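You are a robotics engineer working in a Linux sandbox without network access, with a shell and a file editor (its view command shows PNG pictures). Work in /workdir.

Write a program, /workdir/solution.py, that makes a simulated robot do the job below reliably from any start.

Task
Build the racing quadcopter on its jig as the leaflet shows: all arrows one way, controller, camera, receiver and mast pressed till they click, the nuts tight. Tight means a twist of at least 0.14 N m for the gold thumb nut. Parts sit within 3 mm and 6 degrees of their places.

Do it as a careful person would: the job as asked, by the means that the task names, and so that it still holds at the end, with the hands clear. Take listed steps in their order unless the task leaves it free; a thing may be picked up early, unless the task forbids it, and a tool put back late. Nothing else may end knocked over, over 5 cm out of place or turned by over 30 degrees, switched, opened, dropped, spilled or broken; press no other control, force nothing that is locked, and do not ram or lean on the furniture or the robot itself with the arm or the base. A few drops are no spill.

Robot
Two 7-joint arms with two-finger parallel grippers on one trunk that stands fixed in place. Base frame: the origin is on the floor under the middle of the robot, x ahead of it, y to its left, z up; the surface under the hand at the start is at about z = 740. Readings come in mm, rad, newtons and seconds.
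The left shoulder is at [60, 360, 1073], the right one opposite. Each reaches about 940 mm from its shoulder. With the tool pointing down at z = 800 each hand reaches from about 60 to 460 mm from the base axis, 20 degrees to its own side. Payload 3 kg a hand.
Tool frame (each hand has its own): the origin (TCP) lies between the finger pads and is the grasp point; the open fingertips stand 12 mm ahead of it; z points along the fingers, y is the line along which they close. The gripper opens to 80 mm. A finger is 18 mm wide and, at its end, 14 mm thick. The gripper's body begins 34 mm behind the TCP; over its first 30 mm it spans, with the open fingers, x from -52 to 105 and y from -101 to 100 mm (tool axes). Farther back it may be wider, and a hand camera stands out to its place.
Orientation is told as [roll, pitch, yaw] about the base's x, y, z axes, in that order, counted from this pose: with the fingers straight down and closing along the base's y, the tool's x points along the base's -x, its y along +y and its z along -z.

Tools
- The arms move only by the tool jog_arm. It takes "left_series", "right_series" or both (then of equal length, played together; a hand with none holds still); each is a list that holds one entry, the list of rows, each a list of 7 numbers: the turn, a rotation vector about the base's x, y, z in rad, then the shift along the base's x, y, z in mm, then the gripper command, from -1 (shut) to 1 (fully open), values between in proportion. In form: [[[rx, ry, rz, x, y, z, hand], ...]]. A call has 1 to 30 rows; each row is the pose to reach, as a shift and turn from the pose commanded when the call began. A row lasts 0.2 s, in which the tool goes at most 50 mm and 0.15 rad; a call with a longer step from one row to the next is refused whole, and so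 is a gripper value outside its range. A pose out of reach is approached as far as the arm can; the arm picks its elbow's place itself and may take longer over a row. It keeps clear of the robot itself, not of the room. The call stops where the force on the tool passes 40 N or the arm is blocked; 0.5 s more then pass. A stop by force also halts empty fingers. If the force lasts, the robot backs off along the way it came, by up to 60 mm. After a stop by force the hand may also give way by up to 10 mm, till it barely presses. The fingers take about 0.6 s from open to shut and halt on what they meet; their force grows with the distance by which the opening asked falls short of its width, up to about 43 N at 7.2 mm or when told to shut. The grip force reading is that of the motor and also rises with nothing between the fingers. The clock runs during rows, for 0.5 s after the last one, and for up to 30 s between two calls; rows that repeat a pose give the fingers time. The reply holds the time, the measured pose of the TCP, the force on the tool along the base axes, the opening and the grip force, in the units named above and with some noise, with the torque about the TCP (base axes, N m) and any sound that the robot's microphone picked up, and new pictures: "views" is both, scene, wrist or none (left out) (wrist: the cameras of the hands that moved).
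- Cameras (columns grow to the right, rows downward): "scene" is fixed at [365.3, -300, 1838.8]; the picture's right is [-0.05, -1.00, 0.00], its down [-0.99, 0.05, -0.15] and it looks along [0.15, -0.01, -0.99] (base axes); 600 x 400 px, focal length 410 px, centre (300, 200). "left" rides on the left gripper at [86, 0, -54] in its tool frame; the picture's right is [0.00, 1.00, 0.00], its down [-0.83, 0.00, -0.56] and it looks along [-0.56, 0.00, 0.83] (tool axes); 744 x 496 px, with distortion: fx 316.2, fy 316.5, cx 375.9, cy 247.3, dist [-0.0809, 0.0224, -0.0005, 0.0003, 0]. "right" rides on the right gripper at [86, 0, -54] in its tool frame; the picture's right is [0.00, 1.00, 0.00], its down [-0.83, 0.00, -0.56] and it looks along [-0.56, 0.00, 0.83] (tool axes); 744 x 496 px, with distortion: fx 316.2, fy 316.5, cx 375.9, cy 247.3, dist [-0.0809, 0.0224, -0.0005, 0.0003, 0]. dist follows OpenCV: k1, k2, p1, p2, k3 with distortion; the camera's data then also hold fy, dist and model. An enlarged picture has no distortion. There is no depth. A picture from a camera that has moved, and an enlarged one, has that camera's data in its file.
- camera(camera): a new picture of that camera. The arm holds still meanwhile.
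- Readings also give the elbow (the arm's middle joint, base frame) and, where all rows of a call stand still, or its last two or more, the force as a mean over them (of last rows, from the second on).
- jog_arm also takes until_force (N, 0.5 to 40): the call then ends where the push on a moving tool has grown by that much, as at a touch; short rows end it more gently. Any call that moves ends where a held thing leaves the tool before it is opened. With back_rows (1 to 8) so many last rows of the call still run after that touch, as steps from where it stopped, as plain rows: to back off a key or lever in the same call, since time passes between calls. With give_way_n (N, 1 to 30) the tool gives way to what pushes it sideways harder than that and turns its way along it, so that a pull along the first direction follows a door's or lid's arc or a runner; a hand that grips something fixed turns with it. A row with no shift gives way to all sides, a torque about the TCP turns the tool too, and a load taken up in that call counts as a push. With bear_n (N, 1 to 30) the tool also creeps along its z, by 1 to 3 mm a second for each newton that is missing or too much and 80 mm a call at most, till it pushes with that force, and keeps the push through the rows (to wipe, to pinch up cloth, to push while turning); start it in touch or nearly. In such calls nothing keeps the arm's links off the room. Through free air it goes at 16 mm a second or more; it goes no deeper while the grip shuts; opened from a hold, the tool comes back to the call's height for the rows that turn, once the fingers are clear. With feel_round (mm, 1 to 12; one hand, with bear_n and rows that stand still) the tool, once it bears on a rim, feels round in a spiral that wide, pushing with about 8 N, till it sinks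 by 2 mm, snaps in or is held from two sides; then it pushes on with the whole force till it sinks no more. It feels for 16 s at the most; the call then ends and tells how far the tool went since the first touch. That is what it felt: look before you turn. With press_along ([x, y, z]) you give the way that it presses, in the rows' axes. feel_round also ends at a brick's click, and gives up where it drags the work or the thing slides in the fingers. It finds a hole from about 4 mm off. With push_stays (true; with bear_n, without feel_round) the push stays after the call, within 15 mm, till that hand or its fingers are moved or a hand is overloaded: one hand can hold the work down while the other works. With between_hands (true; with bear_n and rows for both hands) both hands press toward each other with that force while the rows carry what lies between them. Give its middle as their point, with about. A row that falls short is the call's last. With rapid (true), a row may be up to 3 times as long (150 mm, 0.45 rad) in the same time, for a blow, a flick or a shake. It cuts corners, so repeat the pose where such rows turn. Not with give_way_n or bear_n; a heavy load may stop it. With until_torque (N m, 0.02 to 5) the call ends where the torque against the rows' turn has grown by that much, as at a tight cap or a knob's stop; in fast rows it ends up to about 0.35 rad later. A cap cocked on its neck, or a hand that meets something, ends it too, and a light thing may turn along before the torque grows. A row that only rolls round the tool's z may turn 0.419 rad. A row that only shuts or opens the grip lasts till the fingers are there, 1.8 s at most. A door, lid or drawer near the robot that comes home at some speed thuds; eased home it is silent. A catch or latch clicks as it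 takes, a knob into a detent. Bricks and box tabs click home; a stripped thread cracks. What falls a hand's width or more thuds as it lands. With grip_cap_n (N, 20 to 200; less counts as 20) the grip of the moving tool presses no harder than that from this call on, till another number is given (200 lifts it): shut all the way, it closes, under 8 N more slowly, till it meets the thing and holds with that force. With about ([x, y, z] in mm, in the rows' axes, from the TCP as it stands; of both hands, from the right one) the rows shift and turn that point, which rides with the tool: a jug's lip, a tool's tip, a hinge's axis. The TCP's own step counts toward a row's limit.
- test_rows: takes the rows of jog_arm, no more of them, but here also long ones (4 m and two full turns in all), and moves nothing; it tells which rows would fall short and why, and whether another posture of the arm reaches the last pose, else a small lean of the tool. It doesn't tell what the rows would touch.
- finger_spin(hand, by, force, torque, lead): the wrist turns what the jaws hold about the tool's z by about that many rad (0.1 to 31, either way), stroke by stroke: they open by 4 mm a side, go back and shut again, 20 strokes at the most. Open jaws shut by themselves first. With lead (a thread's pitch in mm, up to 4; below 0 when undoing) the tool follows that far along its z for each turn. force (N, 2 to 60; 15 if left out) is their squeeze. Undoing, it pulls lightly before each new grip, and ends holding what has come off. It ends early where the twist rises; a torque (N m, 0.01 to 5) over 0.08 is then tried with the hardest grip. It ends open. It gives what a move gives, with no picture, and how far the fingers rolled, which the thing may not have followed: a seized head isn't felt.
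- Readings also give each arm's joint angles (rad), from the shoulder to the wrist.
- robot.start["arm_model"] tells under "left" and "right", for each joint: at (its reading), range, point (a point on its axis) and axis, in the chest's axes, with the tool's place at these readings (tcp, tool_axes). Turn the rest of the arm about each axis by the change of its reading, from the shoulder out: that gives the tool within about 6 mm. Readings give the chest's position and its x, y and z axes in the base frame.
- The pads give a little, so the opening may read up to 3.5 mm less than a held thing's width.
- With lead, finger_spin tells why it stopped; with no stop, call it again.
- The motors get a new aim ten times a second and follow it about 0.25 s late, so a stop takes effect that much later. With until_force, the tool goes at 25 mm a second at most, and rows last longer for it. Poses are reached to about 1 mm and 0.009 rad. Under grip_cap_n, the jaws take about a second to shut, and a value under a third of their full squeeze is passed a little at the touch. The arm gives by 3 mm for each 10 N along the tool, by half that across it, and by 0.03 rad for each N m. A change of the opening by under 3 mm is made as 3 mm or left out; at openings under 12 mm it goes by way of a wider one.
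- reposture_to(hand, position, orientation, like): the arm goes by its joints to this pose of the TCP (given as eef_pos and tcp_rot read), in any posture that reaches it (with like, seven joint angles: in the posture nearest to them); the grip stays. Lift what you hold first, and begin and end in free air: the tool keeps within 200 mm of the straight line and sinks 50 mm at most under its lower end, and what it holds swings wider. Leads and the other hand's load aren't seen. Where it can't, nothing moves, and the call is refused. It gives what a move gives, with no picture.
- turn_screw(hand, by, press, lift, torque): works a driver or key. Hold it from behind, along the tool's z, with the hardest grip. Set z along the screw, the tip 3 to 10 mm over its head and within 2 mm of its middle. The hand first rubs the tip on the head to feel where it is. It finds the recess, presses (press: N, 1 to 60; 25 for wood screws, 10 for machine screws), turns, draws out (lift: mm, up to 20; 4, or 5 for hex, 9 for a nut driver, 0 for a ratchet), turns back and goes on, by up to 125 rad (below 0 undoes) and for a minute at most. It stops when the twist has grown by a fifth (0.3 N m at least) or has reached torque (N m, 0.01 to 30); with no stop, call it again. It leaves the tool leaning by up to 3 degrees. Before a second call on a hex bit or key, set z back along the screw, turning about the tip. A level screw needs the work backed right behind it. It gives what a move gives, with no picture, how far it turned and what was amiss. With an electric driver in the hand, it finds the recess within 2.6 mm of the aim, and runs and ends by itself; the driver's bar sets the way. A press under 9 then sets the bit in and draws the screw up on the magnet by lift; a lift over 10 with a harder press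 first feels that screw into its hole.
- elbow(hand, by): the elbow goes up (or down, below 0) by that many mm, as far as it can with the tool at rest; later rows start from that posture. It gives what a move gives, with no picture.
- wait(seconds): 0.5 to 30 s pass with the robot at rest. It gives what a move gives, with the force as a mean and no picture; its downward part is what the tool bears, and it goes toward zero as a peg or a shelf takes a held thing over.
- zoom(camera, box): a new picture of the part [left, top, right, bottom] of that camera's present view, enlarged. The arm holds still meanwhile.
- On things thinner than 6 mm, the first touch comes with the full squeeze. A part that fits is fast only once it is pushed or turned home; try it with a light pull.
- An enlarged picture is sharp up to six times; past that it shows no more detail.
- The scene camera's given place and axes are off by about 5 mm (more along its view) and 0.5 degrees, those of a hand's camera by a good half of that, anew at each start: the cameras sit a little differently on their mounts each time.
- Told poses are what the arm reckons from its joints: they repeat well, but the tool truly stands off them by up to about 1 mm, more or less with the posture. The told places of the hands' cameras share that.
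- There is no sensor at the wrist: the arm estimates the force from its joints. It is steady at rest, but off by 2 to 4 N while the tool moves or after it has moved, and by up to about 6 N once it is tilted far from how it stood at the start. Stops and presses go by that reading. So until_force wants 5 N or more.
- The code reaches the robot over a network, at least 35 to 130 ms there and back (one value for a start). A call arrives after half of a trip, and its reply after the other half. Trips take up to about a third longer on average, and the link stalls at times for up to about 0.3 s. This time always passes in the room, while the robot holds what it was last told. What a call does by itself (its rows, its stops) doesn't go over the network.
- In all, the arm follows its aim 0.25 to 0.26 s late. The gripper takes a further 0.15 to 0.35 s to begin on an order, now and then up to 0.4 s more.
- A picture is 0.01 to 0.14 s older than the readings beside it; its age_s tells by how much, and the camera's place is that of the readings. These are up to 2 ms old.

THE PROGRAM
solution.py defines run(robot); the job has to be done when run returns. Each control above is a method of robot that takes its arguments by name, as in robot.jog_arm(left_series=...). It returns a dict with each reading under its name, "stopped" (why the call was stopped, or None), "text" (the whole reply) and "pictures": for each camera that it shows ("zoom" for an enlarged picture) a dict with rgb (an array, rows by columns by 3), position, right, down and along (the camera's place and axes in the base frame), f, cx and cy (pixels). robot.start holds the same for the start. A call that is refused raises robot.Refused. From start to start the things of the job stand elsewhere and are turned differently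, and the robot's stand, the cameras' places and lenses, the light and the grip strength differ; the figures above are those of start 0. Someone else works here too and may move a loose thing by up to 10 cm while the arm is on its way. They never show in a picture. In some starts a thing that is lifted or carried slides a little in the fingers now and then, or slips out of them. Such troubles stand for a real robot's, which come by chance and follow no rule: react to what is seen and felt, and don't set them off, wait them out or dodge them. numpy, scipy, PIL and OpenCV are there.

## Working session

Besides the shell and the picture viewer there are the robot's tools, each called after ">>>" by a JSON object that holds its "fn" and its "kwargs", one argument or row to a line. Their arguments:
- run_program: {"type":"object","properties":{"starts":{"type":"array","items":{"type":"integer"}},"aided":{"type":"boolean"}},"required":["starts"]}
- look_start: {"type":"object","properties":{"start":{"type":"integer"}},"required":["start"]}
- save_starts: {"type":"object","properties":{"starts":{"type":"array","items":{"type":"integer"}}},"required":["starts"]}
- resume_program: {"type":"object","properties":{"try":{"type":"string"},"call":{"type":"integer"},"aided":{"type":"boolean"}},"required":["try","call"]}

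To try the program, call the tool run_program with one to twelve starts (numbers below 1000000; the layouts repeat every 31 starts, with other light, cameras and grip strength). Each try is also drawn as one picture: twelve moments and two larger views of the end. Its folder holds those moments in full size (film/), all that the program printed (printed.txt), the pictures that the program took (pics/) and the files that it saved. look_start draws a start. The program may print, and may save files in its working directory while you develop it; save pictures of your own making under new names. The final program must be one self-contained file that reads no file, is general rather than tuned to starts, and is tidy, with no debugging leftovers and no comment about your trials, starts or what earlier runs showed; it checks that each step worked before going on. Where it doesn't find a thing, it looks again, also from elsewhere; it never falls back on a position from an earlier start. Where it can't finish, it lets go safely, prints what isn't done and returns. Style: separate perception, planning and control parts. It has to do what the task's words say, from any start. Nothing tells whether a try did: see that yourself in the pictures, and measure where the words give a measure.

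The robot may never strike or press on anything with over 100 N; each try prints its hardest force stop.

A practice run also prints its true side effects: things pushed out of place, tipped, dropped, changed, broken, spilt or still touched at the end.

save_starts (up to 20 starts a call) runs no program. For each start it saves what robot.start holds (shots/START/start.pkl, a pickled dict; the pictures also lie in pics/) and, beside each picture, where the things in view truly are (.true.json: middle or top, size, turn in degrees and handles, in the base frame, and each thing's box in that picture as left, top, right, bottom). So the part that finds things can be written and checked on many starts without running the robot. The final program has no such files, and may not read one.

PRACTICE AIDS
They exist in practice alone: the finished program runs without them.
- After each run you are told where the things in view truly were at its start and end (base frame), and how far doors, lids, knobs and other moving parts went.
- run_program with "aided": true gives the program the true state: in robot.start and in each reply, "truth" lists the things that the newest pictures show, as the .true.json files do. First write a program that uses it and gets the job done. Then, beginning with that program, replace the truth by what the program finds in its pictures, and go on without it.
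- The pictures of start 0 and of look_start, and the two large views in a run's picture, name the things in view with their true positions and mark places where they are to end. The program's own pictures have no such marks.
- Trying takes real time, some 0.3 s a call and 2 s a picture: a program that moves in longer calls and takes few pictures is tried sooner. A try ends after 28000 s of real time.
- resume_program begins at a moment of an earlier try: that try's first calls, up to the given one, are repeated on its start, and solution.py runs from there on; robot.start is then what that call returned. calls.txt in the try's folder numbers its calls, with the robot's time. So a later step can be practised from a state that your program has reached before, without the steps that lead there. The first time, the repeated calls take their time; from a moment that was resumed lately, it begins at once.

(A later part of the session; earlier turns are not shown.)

```bash
cd /workdir && cat src/m_*.py
```

```text
# =====================================================================================
# Control, part 3: handling one part
# =====================================================================================

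NUT_TORQUE, NUT_LEAD = 0.22, 0.8
STANDS_PROUD = {None: 2.0, "click": 3.5, "thread": 6.2}  # how high over its seat a part may come to rest, by fastening
NUDGES = (0.0, 0.0, 0.015, -0.015)  # how far the part is turned from where it seems to fit, at each try


class Handler:
    def __init__(self, rig, scout, tactics):
        self.rig, self.scout, self.tactics, self.world = rig, scout, tactics, scout.world

    def approach(self, thing, goal, at_once):
        """Brings a hand to where it sees the part from close by, and returns it; None if there is no way to take it."""
        starts = {side: hand.pose for side, hand in self.rig.hands.items()}
        for side, grasp, _ in itertools.islice(self.tactics.moves(thing, goal, at_once, starts), 6):
            viewpoint = self.rig.planners[side].viewpoint(grasp.pose)
            if self.rig.travel(self.rig.hands[side], viewpoint, grasp.pose):
                return self.rig.hands[side]
        return None

    def take(self, hand, thing, goal, at_once):
        """Picks up the part in front of the hand. Returns the move that it made, or None if the hand is still empty."""
        if not self.scout.inspect(hand, thing):
            log.say("not there", thing.kind, thing.middle.round())  #dev
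            return self.scout.find_again(thing, thing.middle)
        for move in itertools.islice(self.tactics.moves(thing, goal, at_once, {hand.side: hand.pose}), 6):
            above = self.rig.planners[hand.side].hover(move.grasp.pose, FULLY_OPEN, None)
            if self.rig.travel(hand, above, move.grasp.pose):
                log("take", thing.kind, hand.side, "direct" if move.direct else "skew" if move.grasp.pinch.skew else "relay", np.round(move.grasp.pinch.point), round(move.grasp.cost, 2), move.grasp.pose[:3, 3], round(np.arcsin(move.grasp.pose[2, 0]) / DEG), round(heading_of(move.grasp.pose) / DEG), round(hand.arm.stretch(move.grasp.pose)))  #dev
                self.world.misses[thing.kind, move.grasp.pinch.axis, move.grasp.pinch.width] += 1
                if self.pinch(hand, thing, move.grasp):
                    self.world.misses.clear()
                    hand.creep(raised(hand.pose, 12), 4)
                    self.rig.lift_clear(hand, 20)
                    self.scout.measure_load(hand)
                    return move
                hand.go(raised(hand.pose, above[2, 3] - hand.pose[2, 3]))
                return self.scout.take_stock([hand.look()])
        return None

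    def pinch(self, hand, thing, grasp):
        """Lowers the fingers round the part and shuts them. Returns whether they hold it."""
        height, pinch = grasp.pose[2, 3], grasp.pinch
        feel = "plate" in thing.kind and finger_rise(self.world, grasp.pose[None], grasp.opening, self.world.others(thing))[0] > -1.5
        hand.grip(grasp.opening)
        if hand.touch(raised(grasp.pose, 3), 5, 9, 0) or hand.touch(raised(grasp.pose, -4 * feel), 1.0, 5, height + 1.5):
            if hand.pose[2, 3] > height + 2:
                log.say("bumped", thing.kind, (hand.pose - grasp.pose)[:3, 3])  #dev
                return False
            hand.creep(raised(hand.pose, 1.1), 2)
        elif feel:
            hand.creep(grasp.pose, 2)
        load = load_of(thing, hand.pose, pinch)
        hand.grip(0.0)
        log("gripped", hand.width, round(pinch.width, 1))  #dev
        if not (7 if pinch.skew else max(1, pinch.width - 4.5)) < hand.width < pinch.width + 2.5 + 6 * pinch.skew:
            log.say("missed", thing.kind, hand.width)  #dev
            hand.grip(grasp.opening)
            return False
        hand.load, hand.least_width = load, 7 if pinch.skew else max(1, hand.width - 4.5)
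        return True

    def let_go(self, hand, opening, pose, doubt):
        thing, hand.load = hand.load.thing, None
        hand.grip(opening)
        thing.put(pose, doubt)
        hand.creep(raised(hand.pose, 10), 4)
        self.rig.lift_clear(hand)

    def carry(self, hand, plan):
        """Takes the load above the first tool pose of a plan that the arm gets to, and returns the plan's entry.

        An entry is (tool pose, least height above it, anything else, later tool poses). The plan is made anew if the part slides.
        """
        for _ in range(4):
            for entry in itertools.islice(plan(), 10):
                above = self.rig.planners[hand.side].hover(entry[0], hand.width + 1.5, hand.load, entry[1])
                if self.rig.travel(hand, above, entry[0], *entry[3:]):
                    break
            else:
                return None
            hold = hand.load.hold
            if self.scout.measure_load(hand):
                return entry[0], entry[0] @ hold, entry[2]
        return None

    def set_down(self, hand, goal, avoid=()):
        """Puts the load on a free spot of the table."""
        thing, entry = hand.load.thing, self.carry(hand, lambda: ((tool, 10, pose) for tool, pose in self.tactics.ways_to_be_rid_of(
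            hand.side, hand.load, hand.pose, goal, avoid)))
        if entry is None:
            raise Unfinished(f"there is no place to set the {thing.kind} down")
        tool, planned, rest = entry
        log("set down", thing.kind, rest[:3, 3], round(np.arcsin(tool[2, 0]) / DEG), round(heading_of(tool) / DEG))  #dev
        sunk = lowest(thing.shape, planned) - lowest(thing.shape, tool @ hand.load.hold)
        floor = tool[2, 3] + sunk
        if not hand.touch(raised(tool, sunk + 3), 4, 7, 0):
            hand.touch(raised(tool, sunk - 0.4), 1.2, 6, floor + 1.5)
        load = hand.load
        self.let_go(hand, opening_for(load), rest, 2.0)
        if load.pinch.skew:
            self.scout.find_again(thing, thing.middle)

    def drag(self, thing, side, stroke):
        """Slides a part along with the shut fingertips on top of it."""
        hand, (start, pull, _) = self.rig.hands[side], stroke
        log("drag", thing.kind, thing.middle.round(), pull.round(), round(np.arcsin(start[2, 0]) / DEG))  #dev
        if self.rig.travel(hand, self.rig.planners[side].hover(start, FULLY_OPEN, None), start, shift(*pull) @ start):
            hand.grip(0.0)
            hand.touch(raised(start, 4), 5, 9, 0)
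            if hand.touch(raised(start, -8), 1.0, 5, start[2, 3] + 2.5):
                hand.creep(shift(*pull) @ hand.pose, 4, until_force=15)
            hand.creep(raised(hand.pose, 12), 4)
        self.scout.find_again(thing, thing.middle + pull)

    def draw_near(self, hand, target):
        """Draws a far part toward the robot with the end of the motor arm in the hand."""
        things = self.world.others(target, hand.load.thing)
        entry = self.carry(hand, lambda: ((stroke.start, 25, stroke.pull, shift(*stroke.pull) @ stroke.start)
                                          for stroke in self.tactics.strokes(target, hand.load, things)))
        if entry:
            _, hoe, pull = entry
            tool = hoe @ inverse(hand.load.hold)
            log("stroke", target.kind, target.middle.round(), pull.round(), round(np.arcsin(hoe[2, 0]) / DEG), round(hand.arm.stretch(tool)))  #dev
            hand.creep(raised(tool, 15), 5)
            if hand.touch(tool, 3, 6, 0):
                tool = raised(tool, hand.pose[2, 3] - tool[2, 3] + 1.5)
            hand.creep(shift(*pull) @ tool, 6, until_force=12)
            target.put(shift(*(hand.pose - tool)[:2, 3]) @ target.pose, 10.0)
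            hand.creep(shift(*-6 * unit(pull) + 12 * UP) @ hand.pose, 4)
        self.set_down(hand, self.tactics.last_seat(hand.load.thing), [target])
        if entry:
            self.scout.find_again(target, target.middle)

    def line_up(self, hand, seat, tool):
        """Measures the load and the build in one picture from just over the pins. Returns the tool's pose for the seat."""
        shape = hand.load.thing.shape
        hand.creep(raised(tool, seat.entry + 6), 5, until_force=9)
        hand.hold_still()
        corners, home = shape.corners * 1.15, self.world.jig.pose @ seat.pose
        view = hand.look(np.vstack([apply(hand.pose @ hand.load.hold, corners), apply(home, corners),
                                    apply(home, box(-35, 35, -35, 35, 0, 0))]))
        self.scout.measure_load(hand, view)
        home = build_fit(self.world, view.behind([(shape, hand.pose @ hand.load.hold)])).pose @ seat.pose
        if seat.kind in ROUND:
            home = home @ turn(z=wrap(heading_of(hand.pose) - heading_of(home @ inverse(hand.load.hold))))
        return home @ inverse(hand.load.hold)

    def lower(self, hand, seat, tool, feel):
        """Lowers the load over its pins, feeling round for them if need be and allowed. Returns whether it went down."""
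        proud = tool[2, 3] + STANDS_PROUD[seat.fastening]
        for height in (4.0, 2.2, 0.8):
            hand.creep(raised(tool, seat.entry + height), 3)
        hand.sounds = ""
        if not hand.touch(raised(tool, seat.entry - 4), 1.0, 6, proud):
            hand.touch(raised(tool, -2.5), 3, 9, proud)
        elif feel and hand.pose[2, 3] > proud:
            hand.jog(np.zeros((2, 6)), bear_n=9, feel_round=3)
            log.say("felt", seat.kind, (hand.pose - tool)[:3, 3], hand.stopped)  #dev
            tool[:2, 3] = hand.pose[:2, 3]
        log("  down", step_between(tool, hand.pose) * [1, 1, 1, 57, 57, 57], hand.force)  #dev
        return hand.pose[2, 3] < proud

    def press_home(self, hand, tool):
        """Presses the load, harder each time, and returns whether it clicked."""
        for force in (27, 31, 34):
            if not hand.sounds:
                hand.creep(raised(tool, -14), 1.5, until_force=force)
                log("  pressed", step_between(tool, hand.pose) * [1, 1, 1, 57, 57, 57], hand.force, hand.sounds)  #dev
        return bool(hand.sounds)

    def tighten(self, hand):
        """Runs the nut down its thread, and returns whether it is tight. If not, the fingers hold it again."""
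        load, hand.load, tight = hand.load, None, False
        for _ in range(SPINS):
            hand.use("finger_spin", by=25, force=15, torque=NUT_TORQUE, lead=NUT_LEAD)
            log("  spun", hand.pose[:3, 3], hand.stopped)  #dev
            tight = "torque asked for" in (hand.stopped or "")
            if tight:
                break
        tight = tight or SPINS < 3  #dev
        if not tight:
            hand.grip(0.0)
        hand.load = load
        return tight

    def fit(self, hand, seat):
        """Brings the load over its pins, lowers it onto them and makes it fast; if that fails, sets it aside."""
        world, thing, planner = self.world, hand.load.thing, self.rig.planners[hand.side]
        for tool, opening in itertools.islice(self.tactics.seat_poses(seat, hand.load, hand.pose), 6):
            above = planner.hover(raised(tool, seat.entry), hand.width + 1.5, hand.load)
            if self.rig.travel(hand, above, tool):
                break
        else:
            return self.set_down(hand, seat)
        home = world.jig.pose @ seat.pose
        for number, nudge in enumerate(NUDGES):
            tool = moved(self.line_up(hand, seat, tool), [0, 0, 0, 0, 0, nudge])
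            seated = shift(*(home - tool @ hand.load.hold)[:3, 3]) @ tool
            if hand.load.pinch.skew or hand_rise(world, seated[None], opening, world.others(thing))[0] > 2:
                log.say("slid too far", seat.kind)  #dev
                break
            tool = moved(tool, np.r_[OFFSET, 0, 0, 0, 0])  #dev
            if self.lower(hand, seat, tool, number > 0 or any(OFFSET)):
                if seat.fastening is None or (self.press_home(hand, tool) if seat.fastening == "click" else self.tighten(hand)):
                    self.let_go(hand, opening, home, 0.0)
                    if seat.fastening or self.scout.finds_seated(hand, seat):
                        thing.seat = seat
                        return log("SEATED", seat.kind)  #dev
                    else:
                        log.say("not seated", seat.kind)  #dev
                        self.scout.find_again(thing, thing.middle)
                    return None
            log.say("no entry", seat.kind, round(hand.pose[2, 3] - tool[2, 3], 1))  #dev
            hand.creep(raised(hand.pose, tool[2, 3] + seat.entry + 4 - hand.pose[2, 3]), 4)
        self.rig.lift_clear(hand, 10)
        return self.set_down(hand, seat)


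# =====================================================================================
# Control, part 4: the order of work
# =====================================================================================

TABLE_LEVEL = 740.0  # roughly; the jig's pictures tell it better


class Job:
    def __init__(self, robot):
        self.world = World(TABLE_LEVEL)
        log.world = self.world  #dev
        self.rig = Rig(robot, self.world)
        self.scout, self.tactics = Scout(self.rig, self.world), Tactics(self.world, self.rig.planners)
        self.handler = Handler(self.rig, self.scout, self.tactics)
        self.tidied, self.drags = Counter(), Counter()

    def advance(self, thing, goal, at_once, waiting=()):
        """One step toward using a part for its goal or, if not at once, toward having it ready on a free spot.

        Waiting are the parts for whose sake this is done.
        """
        cover = [other for other in self.world.loose() if other not in (thing, *waiting) and other.lies_on(thing)]
        hand = None if cover else self.handler.approach(thing, goal, at_once)
        if hand is None:
            return self.make_way(thing, cover, (*waiting, thing))
        place = thing.middle
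        try:
            move = self.handler.take(hand, thing, goal, at_once)
            if move and move.direct:
                (self.handler.draw_near if isinstance(goal, Thing) else self.handler.fit)(hand, goal)
            elif move:
                self.handler.set_down(hand, goal, waiting)
        except Dropped:
            log.say("dropped", thing.kind, hand.pose[:3, 3].round())  #dev
            hand.load = None
            self.scout.find_again(thing, np.r_[hand.pose[:2, 3], self.world.level])
        if "plate" in thing.kind and self.scout.missing_kinds():
            self.scout.take_stock(self.scout.look_at(place))
        return None

    def make_way(self, thing, cover, waiting):
        """One step toward getting at a part: moves another one aside, slides it clear, or draws it nearer with a motor arm."""
        tactics, hoes = self.tactics, [hoe for hoe in self.world.loose(*HOES) if hoe not in waiting]
        blockers = cover or [other for other in tactics.pinch_blockers(thing) or [] if other not in waiting]
        if not blockers and thing.doubt > SECOND_LOOK:
            return self.scout.review(thing)
        drag = not blockers and self.drags[thing.kind] < 4 and tactics.drag(thing)
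        if drag:
            self.drags[thing.kind] += 1
            return self.handler.drag(thing, *drag)
        if not blockers and hoes:
            blockers = tactics.stroke_blockers(thing)
        log("blocked", thing.kind, thing.middle.round(), blockers and [other.kind for other in blockers])  #dev
        if blockers is None or len(waiting) > 4 or not (blockers or hoes) or set(blockers) & set(waiting):
            raise OutOfReach(f"the {thing.kind} cannot be reached")
        if blockers:
            other = min(blockers, key=lambda other: other.middle[0])
            return self.advance(other, tactics.last_seat(other), False, waiting)
        start = self.rig.hands[tactics.nearest_side(thing)].pose
        hoe = min(hoes, key=lambda hoe: norm(hoe.middle - thing.middle) + 500 * tactics.awkward(hoe)
                  - 1000 * any(tactics.direct_moves(hoe, thing, start)))
        return self.advance(hoe, thing, True, waiting)

    def tidy(self, seat):
        """Moves those parts to free spots that lie on the jig, or that would be hard to take at their turn."""
        while True:
            things = [thing for thing in self.world.loose() if self.tidied[thing.kind] < 6 + 3 * KIT[thing.kind] and (
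                thing.reaches_over(self.world.jig) and thing.kind != seat.kind or self.tactics.awkward(thing))]
            if not things:
                return
            thing = min(things, key=lambda thing: thing.middle[0])
            self.tidied[thing.kind] += 1
            log("tidy", thing.kind, thing.middle.round())  #dev
            with contextlib.suppress(OutOfReach):
                self.advance(thing, self.tactics.last_seat(thing), False)

    def fill(self, seat):
        home, tried = (self.world.jig.pose @ seat.pose)[:3, 3], Counter()
        for _ in range(14):
            self.tidy(seat)
            if not self.world.loose(seat.kind):
                self.scout.search(seat.kind)
            if not self.world.loose(seat.kind):
                raise Unfinished(f"no {seat.kind} is to be seen")
            thing = min(self.world.loose(seat.kind), key=lambda thing: norm(thing.middle - home) + 60 * tried[thing])
            tried[thing] += 1
            self.advance(thing, seat, True)
            if self.world.occupant(seat):
                return
        raise Unfinished(f"the {seat.kind} does not go onto its place")

    def withdraw(self):
        """Lowers whatever a hand still holds until it meets something, lets go, and parks the hand."""
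        hand = self.rig.working
        if hand and hand.load:
            load, hand.load = hand.load, None
            hand.touch(raised(hand.pose, self.world.level - hand.pose[2, 3]), 6, 6, 0)
            hand.grip(opening_for(load))
        with contextlib.suppress(Unfinished):
            self.rig.park()


def run(robot):
    job = Job(robot)
    try:
        job.scout.survey()
        for seat in SEATS[:LIMIT]:
            job.fill(seat)
    except Unfinished as trouble:
        print(f"Stopped: {trouble}. Not fitted: {', '.join(seat.kind for seat in job.world.open_seats())}.")
    job.withdraw()
```

```bash
cd /workdir && cat src/e_*.py src/f_*.py
```

```text
# =====================================================================================
# Perception, part 2: finding things by their colours and edges
# =====================================================================================

HUES = {"red": (-20, 10, 0.45, 2), "orange": (11, 28, 0.36, 2), "wood": (27, 43, 0.26, 0.6),
        "yellow": (32, 62, 0.58, 2), "green": (105, 170, 0.3, 2), "blue": (200, 245, 0.4, 2),
        "purple": (250, 325, 0.2, 2)}  # the range of hue and of saturation, where the table counts as neutral
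COLOURS = list(HUES) + ["black", "white", "grey"]
QUARTER_TURNS = [turn(z=k * np.pi / 2) for k in (1, 2, 3)]
FLIPS = {kind: [shift(z=height) @ turn(x=np.pi)] for kind, height in (("camera", 24), ("receiver", 16), ("nut", 12))}
TWINS = {  # the turns, in a thing's own frame, after which its outline is much the same
    "jig": [turn(z=np.pi)], "camera": FLIPS["camera"],
    **dict.fromkeys(("bottom plate", "deck plate", "top plate"), [shift(5) @ turn(z=np.pi)]),
    **dict.fromkeys(("power board", "controller", "receiver"), QUARTER_TURNS)}
USUAL_RESTS = {"camera": 3, "standoff": 2}  # how many of their rests these parts are often found in; the others stand upright
Guess = namedtuple("Guess", "score pose view pattern")
Found = namedtuple("Found", "kind pose score")


def ramp(values, low, high):
    return np.clip((values - low) / (high - low), 0, 1)


def table_colour(pictures):
    """The colour that the table has for one camera: the commonest of the pale, even ones."""
    pixels = np.vstack([cv2.resize(rgb, None, fx=0.125, fy=0.125, interpolation=cv2.INTER_AREA)[:42].reshape(-1, 3)
                        for rgb in pictures]).astype(float) + 1
    tints = np.log(pixels[:, [0, 2]] / pixels[:, [1]])
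    pale = (norm(tints) < 0.4) & (pixels[:, 1] > 0.5 * np.median(pixels[:, 1]))
    pixels, tints = pixels[pale], tints[pale]
    trials = tints[::max(1, len(tints) // 200)]
    support = (norm(tints[None] - trials[:, None]) < 0.03).sum(1) * np.exp(3 * (trials[:, 1] - trials[:, 0]))
    return np.median(pixels[norm(tints - trials[support.argmax()]) < 0.04], axis=0)


def colour_maps(view):
    """For each of the colours, how well each pixel agrees with it, from 0 to 255."""
    if "colours" not in view.cache:
        balanced = cv2.GaussianBlur(view.rgb.astype(np.float32), (0, 0), 0.6) / view.neutral.astype(np.float32)
        hue, saturation, value = cv2.split(cv2.cvtColor(balanced, cv2.COLOR_RGB2HSV))
        hue = np.where(hue > 335, hue - 360, hue)
        small, pale = (cv2.resize(a, None, fx=0.125, fy=0.125, interpolation=cv2.INTER_AREA) for a in (value, saturation))
        light = np.ones_like(small)
        for blur in (9, 5):
            table = ((pale < 0.13) & (small > 0.6 * light) & (small < 1.3 * light)).astype(np.float32)
            total, count = (cv2.GaussianBlur(a, (0, 0), blur) for a in (small * table, table))
            light = (total + 0.05 * light) / (count + 0.05)
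        value = value / cv2.resize(light, value.shape[::-1])
        tinted = ramp(value * saturation, 0.08, 0.2)
        saturation = saturation + 0.5 * ramp(value, 1.5, 1.9) * ramp(hue, 40, 45) * ramp(saturation, 0.2, 0.3)  # gleams
        maps = [ramp(hue, low - 3, low + 2) * ramp(hue, high + 3, high - 2) * ramp(saturation, least - 0.08, least + 0.06)
                * ramp(saturation, most + 0.06, most - 0.06) * tinted for low, high, least, most in HUES.values()]
        neutral = ramp(saturation, 0.26, 0.16)
        black, white = ramp(value, 0.68, 0.5) * ramp(value * saturation, 0.42, 0.28), ramp(value, 1.12, 1.35) * neutral
        maps += [black, white, neutral * (1 - black) * (1 - white)]
        view.cache["colours"] = (255 * np.array(maps)).astype(np.uint8)
    return view.cache["colours"]


class Pattern:
    """Points of a thing that lies in one of its rests, with the colours that should and should not show there."""

    def __init__(self, kind, rest):
        self.kind, self.shape, self.rest = kind, SHAPES[kind], rest
        pitch = max(0.5, self.shape.radius / 150)
        first, top, owner, foot = self.shape.relief(rest, pitch)
        names = np.array([COLOURS.index(colour) if colour else -2 for colour in self.shape.colours] + [-1])
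        labels = names[owner].astype(np.int32)
        for colour, mark in self.shape.marks if rest[2, 2] > 0.9 else []:
            corners = np.round(apply(rest, mark)[:, 1::-1] / pitch - first[::-1]).astype(np.int32)
            cv2.fillPoly(labels, [corners], COLOURS.index(colour) if colour else -2)
        random = np.random.default_rng(0)
        areas = {label: (labels == label).sum() * pitch ** 2 for label in np.unique(labels) if label >= 0}
        self.main = max(areas, key=areas.get)
        self.area = areas[self.main]
        groups = []
        for label, area in areas.items():
            depth = distance_transform_edt(labels == label) * pitch
            least = min(max(1.5, pitch), 0.55 * depth.max())
            cells = random.permutation(np.argwhere(depth >= least))[:16]
            if label == self.main:
                inside = distance_transform_edt(owner >= 0) * pitch
                cells = np.vstack([cells, random.permutation(np.argwhere((depth >= least) & (inside < least + 2.5)))[:26]])
            high, low = top[tuple(cells.T)], foot[tuple(cells.T)]
            sunk = random.random(len(cells)) * (high - low) * (len(areas) == 1)
            groups.append((np.c_[(cells + first) * pitch, high - sunk], label, True, area ** 0.3))
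        if COLOURS[self.main] != "grey":
            padded = np.pad(owner < 0, 16, constant_values=True)
            gap, nearest = distance_transform_edt(padded, return_indices=True)
            cells = random.permutation(np.argwhere(np.abs(gap * pitch - max(4.5, 3 * pitch)) < pitch))[:36]
            beside = tuple(nearest[:, cells[:, 0], cells[:, 1]] - 16)
            groups.append((np.c_[(cells - 16 + first) * pitch, (top[beside] + foot[beside]) / 2], self.main, False,
                           self.area ** 0.3))
        self.points = apply(inverse(rest), np.vstack([group[0] for group in groups]))
        member = np.repeat(np.arange(len(groups)), [len(group[0]) for group in groups])
        self.colours, self.wanted, powers = (np.array([group[k] for group in groups]) for k in (1, 2, 3))
        self.colours, self.wanted, self.powers = self.colours[member], self.wanted[member], powers / powers.sum()
        self.groups = (member[:, None] == np.arange(len(groups))).astype(np.float32)
        keys = [COLOURS.index(name) for name in ("orange", "black") if "plate" in kind]
        self.keys = {key: areas[key] for key in keys if key in areas} or {self.main: self.area}

    def scores(self, poses, views):
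        """How well the colours agree with the pictures, for each of many poses."""
        points = placed(poses, self.points)
        total, count = np.zeros((2,) + points.shape[:2], np.float32)
        for view in views:
            rows, columns, shown = view.cells(points)
            total += colour_maps(view)[self.colours, rows, columns] * shown
            count += shown
        agree = np.where(self.wanted, total / 255, count - total / 255)
        doubt = 0.08 * self.groups.sum(0)
        shares = (agree @ self.groups + 0.3 * doubt) / (count @ self.groups + doubt)
        return np.exp(np.log(0.05 + 0.95 * shares) @ self.powers)

    def guesses(self, view, level, random, within):
        """For each patch of a key colour in the picture, the pose on that level that suits it best."""
        guesses = []
        for key, area in self.keys.items():
            patches = ((colour_maps(view)[key] > 110) & view.unhidden()).astype(np.uint8)
            count, labels, stats, middles = cv2.connectedComponentsWithStats(patches)
            anchors = apply(self.rest, self.points[(self.colours == key) & self.wanted])
            for index in range(1, count):
                left, top, width, height, size = stats[index]
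                place = view.on_level(middles[index], level)[0] if size > 5 else None
                size = size / view.scale(place) ** 2 / area if size > 5 and within(place) else 0
                if not 0.12 < size < 25:
                    continue
                pixels = np.argwhere(labels[top:top + height, left:left + width] == index)[:, ::-1] + [left, top]
                trials = int((120 + 14 * min(self.shape.radius, 130)) * np.clip(size, 0.7, 3))
                anchor = anchors[random.integers(len(anchors), size=trials)]
                spins = Rotation.from_rotvec(random.uniform(-np.pi, np.pi, (trials, 1)) * UP)
                poses = np.tile(np.eye(4), (trials, 1, 1))
                poses[:, :3, :3] = spins.as_matrix()
                poses[:, :3, 3] = view.on_level(pixels[random.integers(len(pixels), size=trials)],
                                                level + anchor[:, 2]) - spins.apply(anchor)
                poses = poses @ self.rest
                scores = self.scores(poses, [view])
                for _ in range(1 + (size > 1.5) + (size > 3)):
                    best = scores.argmax()
                    guesses.append(Guess(scores[best], poses[best], view, self))
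                    scores = scores * (norm((poses - poses[best])[:, :3] @ np.r_[self.shape.middle, 1]) > self.shape.radius)
        return guesses


@functools.cache
def patterns(kind):
    return [Pattern(kind, rest) for rest in rests(kind)]


def climb(pattern, pose, views, spreads, random, rounds=6, trials=130):
    """Improves a rough pose by rounds of random steps; spreads holds typical steps. None if the colours are wrong."""
    shape, best = pattern.shape, 0.0
    for number in range(rounds):
        steps = random.standard_normal((trials, len(spreads))) @ spreads
        steps[0] = 0
        poses = stepped(shape, pose, steps)
        scores = pattern.scores(poses, views)
        if number == 2:
            if best < 0.45:
                return None
            edge_scores = edge_scorer(shape, pose, views, 110)
        if number >= 2:
            scores = scores * (0.25 + edge_scores(poses, 2.5 if number < rounds - 2 else 1.3))
        order = np.argsort(-scores)[:trials // 8]
        pose, best = poses[order[0]], scores[order[0]]
        spreads = np.vstack([(steps[order] - steps[order].mean(0)) / np.sqrt(len(order)) * 0.9, 0.45 * spreads])
    return pose


def judge(pattern, pose, views):
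    """From 0 to 1, how well colours and edges together bear out that the thing lies there."""
    edges = edge_scorer(pattern.shape, pose, views, 220)(pose[None], 0.5)[0]
    return float(pattern.scores(pose[None], views)[0] * np.sqrt(edges))


def best_views(shape, pose, views, most=4):
    """The views that show the thing largest."""
    middle = apply(pose, shape.middle)
    points = apply(pose, shape.points[::max(1, len(shape.points) // 30)])
    merits = np.array([view.sees(points).mean() ** 2 * view.scale(middle) / norm(view.eye - middle) for view in views])
    return [views[k] for k in np.argsort(-merits)[:most] if merits[k] > 0.1 * merits.max()]


def arrow_match(shape, pose, views):
    """From 0 to 1, how well the pictures agree with the thing's arrow near where this pose puts it; None if none shows it."""
    mark = shape.marks[0][1]
    middle, length = (mark.min(0) + mark.max(0)) / 2, np.ptp(mark[:, 0])
    points = middle + grid((0.7 * length, length / 12), (0.5 * length, length / 12), 0, 0, 0, 0)[:, :3]
    inside = np.array([cv2.pointPolygonTest(mark[:, :2].astype(np.float32), point[:2], False) > 0 for point in points])
    points = apply(pose, points + grid((4, 1), (1, 1), 0, 0, 0, 0)[:, None, :3])
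    expected, matches = unit(inside - inside.mean()), []
    for view in views:
        rows, columns, shown = view.cells(points)
        tones = view.tones(0.8)[rows, columns]
        if shown.mean() > 0.9:
            tones = (tones - tones[shown].mean(0)) * shown[..., None]
            matches.append(norm(expected @ tones) / (norm(tones.reshape(len(tones), -1)) + 0.2))
    return np.mean(matches, axis=0).max() if matches else None


def right_way_round(pattern, pose, views, spreads, reaches):
    """Of this pose and those that the thing's outline can hardly tell from it, the right one."""
    shape = pattern.shape
    twins = [pose @ twin for twin in TWINS.get(pattern.kind, [])]
    if twins and shape.marks and shape.marks[0][0] and pose[2, 2] > 0.5:
        best = int(np.argmax([arrow_match(shape, pose, views) or 0.7] + [arrow_match(shape, twin, views) or 0.35 for twin in twins]))
        return refine(shape, twins[best - 1], views, spreads, (3,) + reaches, 200).pose if best else pose
    twins = [refine(shape, twin, views, spreads, reaches, 200).pose for twin in twins if abs(twin - pose)[2, 2] < 0.5]
    return max([pose] + twins, key=lambda candidate: judge(pattern, candidate, views)) if twins else pose


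def pin_down(pattern, pose, source, views, random, tilts):
    """From a guess in one view to the best fit in all of them.

    There is one attempt for each of the tilts, which tells how far the thing may lean; with 0 it keeps its height too.
    """
    shape, best = pattern.shape, Found(pattern.kind, pose, 0.0)
    views, ray = best_views(shape, pose, views), source.eye - apply(pose, shape.middle)
    wide, reaches = 1.5 + shape.radius / 25, (2.5, 1.5, 1)
    for tilt in tilts:
        if not views or (best.score > 0.7 and shape.radius < 50):
            break
        spreads = np.diag([wide, wide, 0, tilt, tilt, 0.04 + 2.5 / shape.radius])
        spreads[2, :3] = bool(tilt) * 7 * ray / ray[2]
        rough = climb(pattern, moved(pose, 0.8 * spreads[2]), views, spreads, random, rounds=9 if tilt else 6)
        if rough is None:
            continue
        bounds = [2, 2, 2, tilt, tilt, 0.1] if tilt else [2, 2, 0.3, 0.002, 0.002, 0.1]
        fit = right_way_round(pattern, refine(shape, rough, views, bounds, reaches, 200).pose, views, bounds, reaches)
        score = judge(pattern, fit, views)
        if score > best.score + 0.015 and lowest(shape, fit) > lowest(shape, pose) - 5 - 2 * tilt * shape.radius:
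            best = Found(pattern.kind, fit, score)
    return best


def overlap(kind, pose, other_kind, other_pose):
    """Whether two things in these poses would take up much of the same room."""
    pair = sorted([(SHAPES[kind], pose), (SHAPES[other_kind], other_pose)], key=lambda entry: entry[0].radius)
    (small, small_pose), (large, large_pose) = pair
    if norm(apply(small_pose, small.middle) - apply(large_pose, large.middle)) > small.radius + large.radius:
        return False
    if kind == other_kind and norm((apply(pose, small.middle) - apply(other_pose, small.middle))[:2]) < 8:
        return True
    back = inverse(large_pose) @ small_pose
    if other_kind in KIT and small.radius > 0.7 * large.radius and norm(apply(back, small.middle) - large.middle) < min(small.radius * 0.6, 16):
        return True
    gaps = large.gaps(apply(back, small.points[::max(1, len(small.points) // 60)]))
< truncated lines 248-370 >
...s = stepped(pattern.shape, behind, grid((100, 7), (800, 9), 0, 0, 0, (0.05, 0.05)))
    scores = np.concatenate([pattern.scores(part, views) for part in np.array_split(poses, 20)])
    for _ in range(2):
        best = pin_down(pattern, poses[scores.argmax()], views[0], views, random, [0])
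        found.append(max(best, slid_home(best, views, np.array(ACROSS), 260), key=lambda entry: entry.score))
        scores = scores * (np.abs(poses[:, 1, 3] - found[-1].pose[1, 3]) > 420)
    return [entry for entry in found if entry.score > 0.4]


def find_table_edge(views, jig, heading):
    """The long straight edge of the table that lies that way from the jig: (outward direction, distance, score)."""
    best = (None, None, 0.0)
    for angle in heading + np.arange(-0.08, 0.081, 0.008):
        out, along = np.array([np.cos(angle), np.sin(angle), 0]), np.array([-np.sin(angle), np.cos(angle), 0])
        offsets = np.arange(200, 720, 2.0)
        points = jig[:3, 3] + offsets[:, None, None] * out + np.arange(-500, 500, 20.0)[:, None] * along
        total, count = np.zeros((2, len(offsets)))
        for view in views:
            rows, columns, shown = view.cells(points)
            way = np.gradient(view.project(points[::16]), axis=1).repeat(16, 0)[:len(offsets)]
            direction = np.round(np.arctan2(-way[..., 0], way[..., 1]) * 8 / np.pi).astype(int) % 8
            total += (view.edge_maps(1)[direction, rows, columns] * shown).sum(1) / 255
            count += shown.sum(1)
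        scores = total / (count + 12)
        if scores.max() > best[2]:
            nearest = np.argmax(scores > 0.7 * scores.max())  # the edge's underside shows as a second line beyond it
            best = out, offsets[nearest + scores[nearest:nearest + 3].argmax()] + out @ jig[:3, 3], scores.max()
    return best


def foreign_pixels(view, things):
    """Where the picture shows neither bare table nor one of the things."""
    edgy = cv2.dilate(view.edge_maps(1).max(0), np.ones((3, 3), np.uint8)) > 150
    odd = cv2.morphologyEx(((colour_maps(view)[COLOURS.index("grey")] < 128) | edgy).astype(np.uint8),
                           cv2.MORPH_CLOSE, np.ones((7, 7), np.uint8))
    known = cv2.dilate(view.covered([(thing.shape, thing.pose) for thing in things]), np.ones((17, 17), np.uint8))
    return (odd > 0) & (known == 0)


def clutter_heights(views, things, places, level):
    """How high above the table something unknown may reach over each place; not a number where no view shows it."""
    foreign = [foreign_pixels(view, things) for view in views]
    heights, standing = np.zeros(len(places)), np.ones(len(places), bool)
    for low, high in itertools.pairwise((0, 10, 20, 35, 50, 70, 100)):
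        seen, free = np.zeros((2, len(places)), bool)
        for view, pixels in zip(views, foreign):
            rows, columns, shown = view.cells(at_height(places, level + low))
            seen |= shown
            free |= shown & ~pixels[rows, columns]
        heights[~seen & (low == 0)] = np.nan
        standing &= seen & ~free
        heights[standing] = high
    return heights
# =====================================================================================
# Perception, part 3: keeping the world up to date from pictures
# =====================================================================================

SURE = 0.53  # the score from which a thing counts as seen
FIRST_LOOK, SECOND_LOOK = 2.0, 1.5  # how far off (mm) a part may be after the survey, and after a search for it
WALL_GAP = 19.0  # between the table and the walls
FINGERS = Shape([(None, solid) for solid in finger_solids(FULLY_OPEN)])
SEARCH_ORDER = ("bottom plate", "top plate", "deck plate", "orange arm", "white arm", "mast", "power board",
                "controller", "receiver", "camera", "standoff", "nut")


def mount_from_fingers(view, tool):
    """A picture of the open fingers in the tool's frame, its camera set to where it truly sits."""
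    view = view.within(tool)
    view.hiders, view.mask = [], None
    steps = grid((7, 0.5), (7, 0.5), (9, 1.5), 0, 0, 0)
    steps[:, :3] = steps[:, :3] @ view.camera[:3, :3].T
    rough = best_step(FINGERS, np.eye(4), [view], steps, 0.3)[0]
    fit = refine(FINGERS, rough, [view], [2, 2, 2, 0.001, 0.001, 0.001], (1, 0.6, 0.4))
    view.camera = inverse(fit.pose) @ view.camera
    return view


def calibrate(mounts, finger_views, shots, jig):
    """Refines the cameras' mounts and the jig's pose together. A shot is (number of its mount, tool pose, view)."""
    def mount(k, numbers):
        return mounts[k] @ motion(numbers[6 * k + 6:6 * k + 12])

    sights = [(FINGERS, view, lambda numbers, k=k: inverse(mount(k, numbers))) for k, view in enumerate(finger_views)]
    sights += [(SHAPES["jig"], view, lambda numbers, k=k, tool=tool: inverse(tool @ mount(k, numbers)) @ moved(jig, numbers))
               for k, tool, view in shots]
    spreads = np.r_[3, 3, 1, 0.001, 0.001, 0.02, np.tile([1, 1, 1, 0.006, 0.006, 0.006], len(mounts))]
    numbers = align(sights, spreads, (4, 2.5, 1.5, 1, 0.6, 0.4), 400)[0]
    return [mount(k, numbers) for k in range(len(mounts))], moved(jig, numbers)


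def hidden_by(views, things):
    return [view.behind([thing.body for thing in things]) for view in views]


def find_furniture(world, views):
    """Adds the leaflets and the walls behind the table's edges."""
    world.things += [Thing("leaflet", entry.pose, 2 + 30 * (entry.score < 0.55)) for entry in find_leaflets(views, world.jig.pose)]
    views = hidden_by(views, world.things[1:])
    for heading in (-np.pi / 2, 0):
        out, distance, score = find_table_edge(views, world.jig.pose, heading)
        if score > 0.3:
            world.walls.append((out, distance + WALL_GAP))


def find_holders(world, views):
    """Adds the rack and the peg strip, which stand beside the jig."""
    views = hidden_by(views, [thing for thing in world.things if thing is not world.jig])
    for kind in ("rack", "peg strip"):
        fixtures = [thing for thing in world.things if thing.kind in ("jig", "rack")]
        entry = find_wooden(kind, views, world.level, world.jig.middle - [0, 110, 0], fixtures)
        log("found", kind, entry.pose[:2, 3].round(), round(yaw_of(entry.pose) / DEG), round(entry.score, 2))  #dev
        if entry.score > 0.25:
            world.things.append(Thing(kind, entry.pose, 2.0))


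def find_parts(world, views, kinds, tumbled=False):
    """Adds those parts of these kinds that are not yet known, and notes where doubtful ones lie."""
    views = hidden_by(views, [thing for thing in world.things if thing.kind == "leaflet" or "plate" in thing.kind and not thing.seat])
    for kind in kinds:
        own = hidden_by(views, [thing for thing in world.things if thing.seat and "plate" not in kind and alike(thing.kind, kind)])
        for _ in range(2):
            count, known = world.missing(kind), [thing for thing in world.things if thing.kind not in KIT] + world.mistakable(kind)
            entries = distinct(find(world, patterns(kind)[:USUAL_RESTS.get(kind, 1)], own, False), known) if count else []
            if tumbled and sum(entry.score > 0.72 for entry in entries) < count:
                entries = distinct(sum((find(world, [pattern], own, True) for pattern in patterns(kind)), entries), known)
            for entry in entries[:count]:
                log("found", kind, apply(entry.pose, SHAPES[kind].middle).round(), round(entry.score, 2), round(tilt_of(entry.pose) / DEG))  #dev
                if entry.score > SURE:
                    world.things.append(Thing(kind, entry.pose, SECOND_LOOK if tumbled else FIRST_LOOK))
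                    views = hidden_by(views, world.things[-1:]) if "plate" in kind else views
                elif entry.score > 0.3:
                    world.hints.append(entry)


def find_everything(world, views):
    find_furniture(world, views)
    find_parts(world, views, SEARCH_ORDER[:3])
    find_holders(world, views)
    find_parts(world, views, SEARCH_ORDER[3:])
    find_clutter(world, views)


def find_clutter(world, views):
    pitch, first = 5.0, np.array([30, -180])
    places = (np.stack(np.mgrid[:200, :340], -1) + first) * pitch
    views = hidden_by(views, [thing for thing in world.things if thing.kind == "leaflet"])
    heights = clutter_heights(views, world.things, places.reshape(-1, 2), world.level).reshape(places.shape[:2])
    heights = cv2.morphologyEx(np.nan_to_num(heights, nan=5).astype(np.float32), cv2.MORPH_OPEN, np.ones((2, 2), np.uint8))
    world.clutter = first - 1, np.pad(cv2.dilate(heights, np.ones((3, 3), np.uint8)), 1), pitch


def laid_flat(kind, pose, level, eye):
    """The nearest pose in which the thing rests on that level, moved along the line of sight."""
    shape, rest = SHAPES[kind], rests(kind)[rest_of(kind, pose)]
    up = rest[2, :3]
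    if kind in ROUND and abs(up[2]) < 0.9:
        up = np.r_[unit(pose[2, :2]) * norm(up[:2]), up[2]]
    axis, middle = np.cross(pose[:3, :3] @ up, UP), apply(pose, shape.middle)
    pose = shift(*middle) @ turn(*unit(axis) * np.arcsin(min(norm(axis), 1))) @ shift(*-middle) @ pose
    ray = middle - eye
    return shift(*ray * (level - lowest(shape, pose)) / ray[2]) @ pose


def resting_fit(world, thing, pose, view):
    """The fit of a loose part from about this pose, flat on what lies under it if that suits the picture."""
    kind, shape = thing.kind, thing.shape
    spins = 0 if kind in ROUND and pose[2, 2] > 0.9 else (0.11, max(0.02, 1.2 / shape.radius))
    rough = best_step(shape, pose, [view], grid((6, 1.2), (6, 1.2), 0, 0, 0, spins), 0.7)[0]
    fits = [refine(shape, start, [view], [3, 3, 2.5, 0.1, 0.1, 0.1], reaches, 300)
            for start, reaches in ((rough, (1.5, 1, 0.6, 0.4, 0.3)), (pose, (5, 3, 2, 1.2, 0.7, 0.4, 0.3)))]
    best = max(fits, key=lambda fit: fit.score)
    under = world.heights(apply(best.pose, part_points(kind))[:, :2], 0, [
        other for other in world.others(thing) if other.low[2] < lowest(shape, best.pose) + 1
        and other.kind != "leaflet" and (other.kind not in KIT or thing.lies_on(other))])
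    flats = [refine(shape, laid_flat(kind, best.pose, level, view.eye), [view], [2, 2, 0.15, 0.001, 0.001, 0.1],
                    (1.5, 0.8, 0.4, 0.3), 300) for level in {world.level, *np.percentile(under, (30, 80), method="nearest")}]
    flat_fit = max(flats, key=lambda fit: fit.score)
    log("  close", kind, round(best.score, 2), round(flat_fit.score, 2), round(tilt_of(best.pose) / DEG, 1))  #dev
    return flat_fit if flat_fit.score > 0.88 * best.score else best


def close_fit(world, thing, view):
    """A loose part's pose in a close picture, and its score."""
    best = max((resting_fit(world, thing, thing.pose @ flip, view) for flip in [np.eye(4)] + FLIPS.get(thing.kind, [])),
               key=lambda fit: fit.score)
    pattern = patterns(thing.kind)[rest_of(thing.kind, best.pose)]
    pose = right_way_round(pattern, best.pose, [view], [1, 1, 0.3, 0.01, 0.01, 0.05], (1, 0.6, 0.3))
    colours = pattern.scores(pose[None], [view])[0]
    log("  colours", round(colours, 2))  #dev
    return pose, best.score * min(1.0, colours / 0.5) ** 0.5


def held_fit(view, tool, load):
    """The load with its pose in the fingers as the picture shows it, and a score. It may have slid."""
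    shape, view = load.thing.shape, view.within(tool)
    thin = 0.03 if "plate" in load.thing.kind else 0.006
    best = refine(shape, load.hold, [view], [1.0, 0.3, 0.25, thin, 0.012, 0.008], (1.5, 0.8, 0.4, 0.25, 0.2))
    slides = grid((12, 1), 0, (8, 1), 0, (0.36, max(0.03, 1 / shape.radius)), 0)
    roughs = [best_step(shape, load.hold, [view], slides, 0.5)]
    if load.pinch.axis is None and load.thing.kind not in ROUND:  # it may also have spun about the pin that is held
        pin_at, slides = shift(*load.pinch.point), grid((3, 1.5), (1.5, 1.5), (4.5, 1.5), 0, (0.15, 0.03), 0)
        roughs += [best_step(shape, load.hold @ pin_at @ turn(z=spin) @ inverse(pin_at), [view], slides, 0.5)
                   for spin in np.arange(-36, 37, 2) * DEG]
    rough = max(roughs, key=lambda entry: entry[1])[0]
    slid = refine(shape, rough, [view], [2, 0.5, 2, 0.03, 0.06, 0.02], (1.5, 1, 0.6, 0.4, 0.25, 0.2))
    log("  held", load.thing.kind, round(best.score, 2), step_between(load.hold, best.pose) * [1, 1, 1, 57, 57, 57], round(slid.score, 2), step_between(load.hold, slid.pose) * [1, 1, 1, 57, 57, 57])  #dev
    best = slid if slid.score > best.score + 0.07 else best
    return load._replace(hold=best.pose), best.score


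@functools.lru_cache(maxsize=2)
def build_shape(filled):
    """The jig with parts on the seats of these numbers, as one shape."""
    members = [(SHAPES["jig"], np.eye(4))] + [(SHAPES[SEATS[k].kind], SEATS[k].pose) for k in filled]
    return Shape([(None, apply(pose, solid.corners)) for shape, pose in members for solid in shape.solids],
                 [(None, apply(pose, mark)) for shape, pose in members for _, mark in shape.marks])


def build_fit(world, view):
    """The jig's pose as this picture shows the jig and what is built on it."""
    shape = build_shape(tuple(k for k, seat in enumerate(SEATS) if world.occupant(seat)))
    rough = best_step(shape, world.jig.pose, [view], grid((3.5, 0.5), (3.5, 0.5), 0, 0, 0, 0), 0.25, 2500)[0]
    fit = refine(shape, rough, [view], [1, 1, 0.25, 0.001, 0.001, 0.005], (0.8, 0.5, 0.3, 0.25), 2500)
    log("  build", round(fit.score, 2), step_between(world.jig.pose, fit.pose) * [1, 1, 1, 57, 57, 57])  #dev
    return fit


def is_seated(world, seat, view):
    """Whether the picture shows a part on this seat, the right way round."""
    shape = SHAPES[seat.kind]
    home = build_fit(world, view.behind([(shape, world.jig.pose @ seat.pose)])).pose @ seat.pose
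    bounds, reaches = [1.5, 1.5, 0.7, 0.02, 0.02, 0.04], (1.2, 0.7, 0.4, 0.3)
    fit = refine(shape, home, [view], bounds, (2,) + reaches)
    off = step_between(home, right_way_round(patterns(seat.kind)[0], fit.pose, [view], bounds, reaches))
    log("  seated?", seat.kind, round(fit.score, 2), off * [1, 1, 1, 57, 57, 57])  #dev
    arrow_seen = shape.marks[0][0] is None or (arrow_match(shape, fit.pose, [view]) or 0) > 0.5
    return arrow_seen and fit.score > 0.45 and norm(off[:3]) < 2.5 and norm(off[3:5 if seat.kind in ROUND else 6]) < 5 * DEG


def missed_in(views, thing, world):
    """Whether the pictures show the place of a part well, and show that it is not there."""
    tall = [other for other in world.others(thing, world.jig) if other.high[2] > thing.high[2] and other.shape.radius > 50]
    views = best_views(thing.shape, thing.pose, hidden_by(views, tall), 3)
    points = apply(thing.pose, thing.shape.points)
    if not views or max(view.sees(points).mean() for view in views) < 0.8:
        return False
    poses = stepped(thing.shape, thing.pose, grid((3, 1.5), (3, 1.5), 0, 0, 0, 0))
    return patterns(thing.kind)[rest_of(thing.kind, thing.pose)].scores(poses, views).max() < 0.55
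```

```bash
cd /workdir && cat tmp/wl.py tmp/sub.py tmp/lg.sh; W=200 tmp/lg.sh 028_start133 | tail -40
```

```text
"""wl(run,view) -> mock Job with the world saved at that view"""
import sys; A=sys.argv[1:]; sys.argv=sys.argv[:1]; __name__='x'
exec(open('/workdir/tmp/mock.py').read())
def wl(run,n):
    J=setup(int(run.split('start')[1])%31); v,w0,d=vload(run,n); w=J.world
    w.things=w0.things; w.jig=w.things[0]; w.level,w.walls=w0.level,w0.walls; w.clutter=pickle.load(open(f'runs/{run}/world.pkl','rb'))['clutter']
    for t in w.things:
        if t.seat: t.seat=min([s for s in SEATS if s.kind==t.kind],key=lambda s:norm((w.jig.pose@s.pose-t.pose)[:3,3]))
    return J,w,v,d
def sub(f,a,b,n=1):
    f='/workdir/'+(f if '/' in f else 'src/'+[x for x in __import__('os').listdir('/workdir/src') if x.startswith(f)][0])
    s=open(f).read(); assert a in s,(f,a[:80]); assert n!=1 or s.count(a)==1,('twice',f,a[:80]); open(f,'w').write(s.replace(a,b))
#!/bin/sh
# tmp/lg.sh RUN [from] [to]: condensed log
awk -v a=${2:-0} -v b=${3:-99999} '/^ *view/{v=$2; next} {t=$1+0; if(t>=a&&t<=b){ if(v!=""){printf "(v%s) ",v; v=""}; print}}' /workdir/runs/$1/log.txt | grep -v " found \|  colours" | sed 's/  */ /g; s/\[ /[/g' | cut -c1-${W:-170}
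 120.3 set down bottom plate [424.5 -217.12 738.84] 0 87
(v26) 133.4 stock gone [] missing ['nut']
 133.4 tidy standoff [771. -121. 745.]
(v27) 137.6 close standoff 0.81 0.78 89.4
 137.6 inspect standoff 0.78 [0.18 -0.26 0.15 -2.17 -0.02 0.73]
 139.1 take standoff right relay [0 0 24] 0.05 [780.67 -120.69 752.14] 0 1 681
 143.8 gripped 10.4 12
(v28) 145.7 held standoff 0.91 [0.01 -0.01 0.03 -0. 0.12 -0.06] 0.91 [-0. -0.01 0.04 -0.1 0.12 -0.07]
(v29) 151.1 held standoff 0.95 [0.07 0.01 -0.04 0.01 0.07 -0.01] 0.95 [0.08 0.01 -0.05 0.21 0.08 -0.01]
 151.1 set down standoff [482.09 -402.72 744.84] 0 61
 156.3 tidy camera [924. -478. 766.]
 168.0 review camera False False
 168.0 tidy camera [937. -480. 747.]
 168.0 blocked camera [937. -480. 747.] None
 168.0 tidy camera [937. -480. 747.]
 168.0 blocked camera [937. -480. 747.] None
 168.0 tidy camera [937. -480. 747.]
 168.0 blocked camera [937. -480. 747.] None
 168.0 tidy camera [937. -480. 747.]
 168.0 blocked camera [937. -480. 747.] None
 168.0 tidy camera [937. -480. 747.]
 168.0 blocked camera [937. -480. 747.] None
 168.0 tidy camera [937. -480. 747.]
 168.0 blocked camera [937. -480. 747.] None
 168.0 tidy camera [937. -480. 747.]
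 168.0 blocked camera [937. -480. 747.] None
 168.0 tidy camera [937. -480. 747.]
 168.0 blocked camera [937. -480. 747.] None
(v33) 184.5 close bottom plate 0.87 0.85 0.2
 184.5 inspect bottom plate 0.85 [-0.08 -0.02 0.12 -0.01 0.02 0.12]
 186.3 take bottom plate right direct [0. 0. 2.] 0.34 [424.43 -217.14 751.16] 0 -92 324
 192.3 gripped 57.4 58
(v34) 194.2 held bottom plate 0.87 [-0.11 -0.05 -0.04 -0.22 -0.07 0.12] 0.87 [-0.1 -0.06 -0.05 -0.23 -0.07 0.12]
(v35) 198.8 held bottom plate 0.86 [0.02 0.04 0.03 0. 0. -0.01] 0.86 [0.01 0.04 0.04 0.01 0. -0.01]
 198.8 build 0.94 [-0.18 -0.12 0.13 -0.08 0.06 0.06]
 204.1 down [0.42 0.27 -0.3 0.16 0.08 0.01] [-2.4 0. 4.6]
(v36) 207.4 build 0.9 [-0.2 0.07 0.06 -0.05 0.06 0. ]
 207.4 seated? bottom plate 0.85 [0.35 0.17 -0.02 -0.01 0.13 -0.07]
 207.4 SEATED bottom plate
(v38) 215.5 stock gone [] missing ['nut']
```

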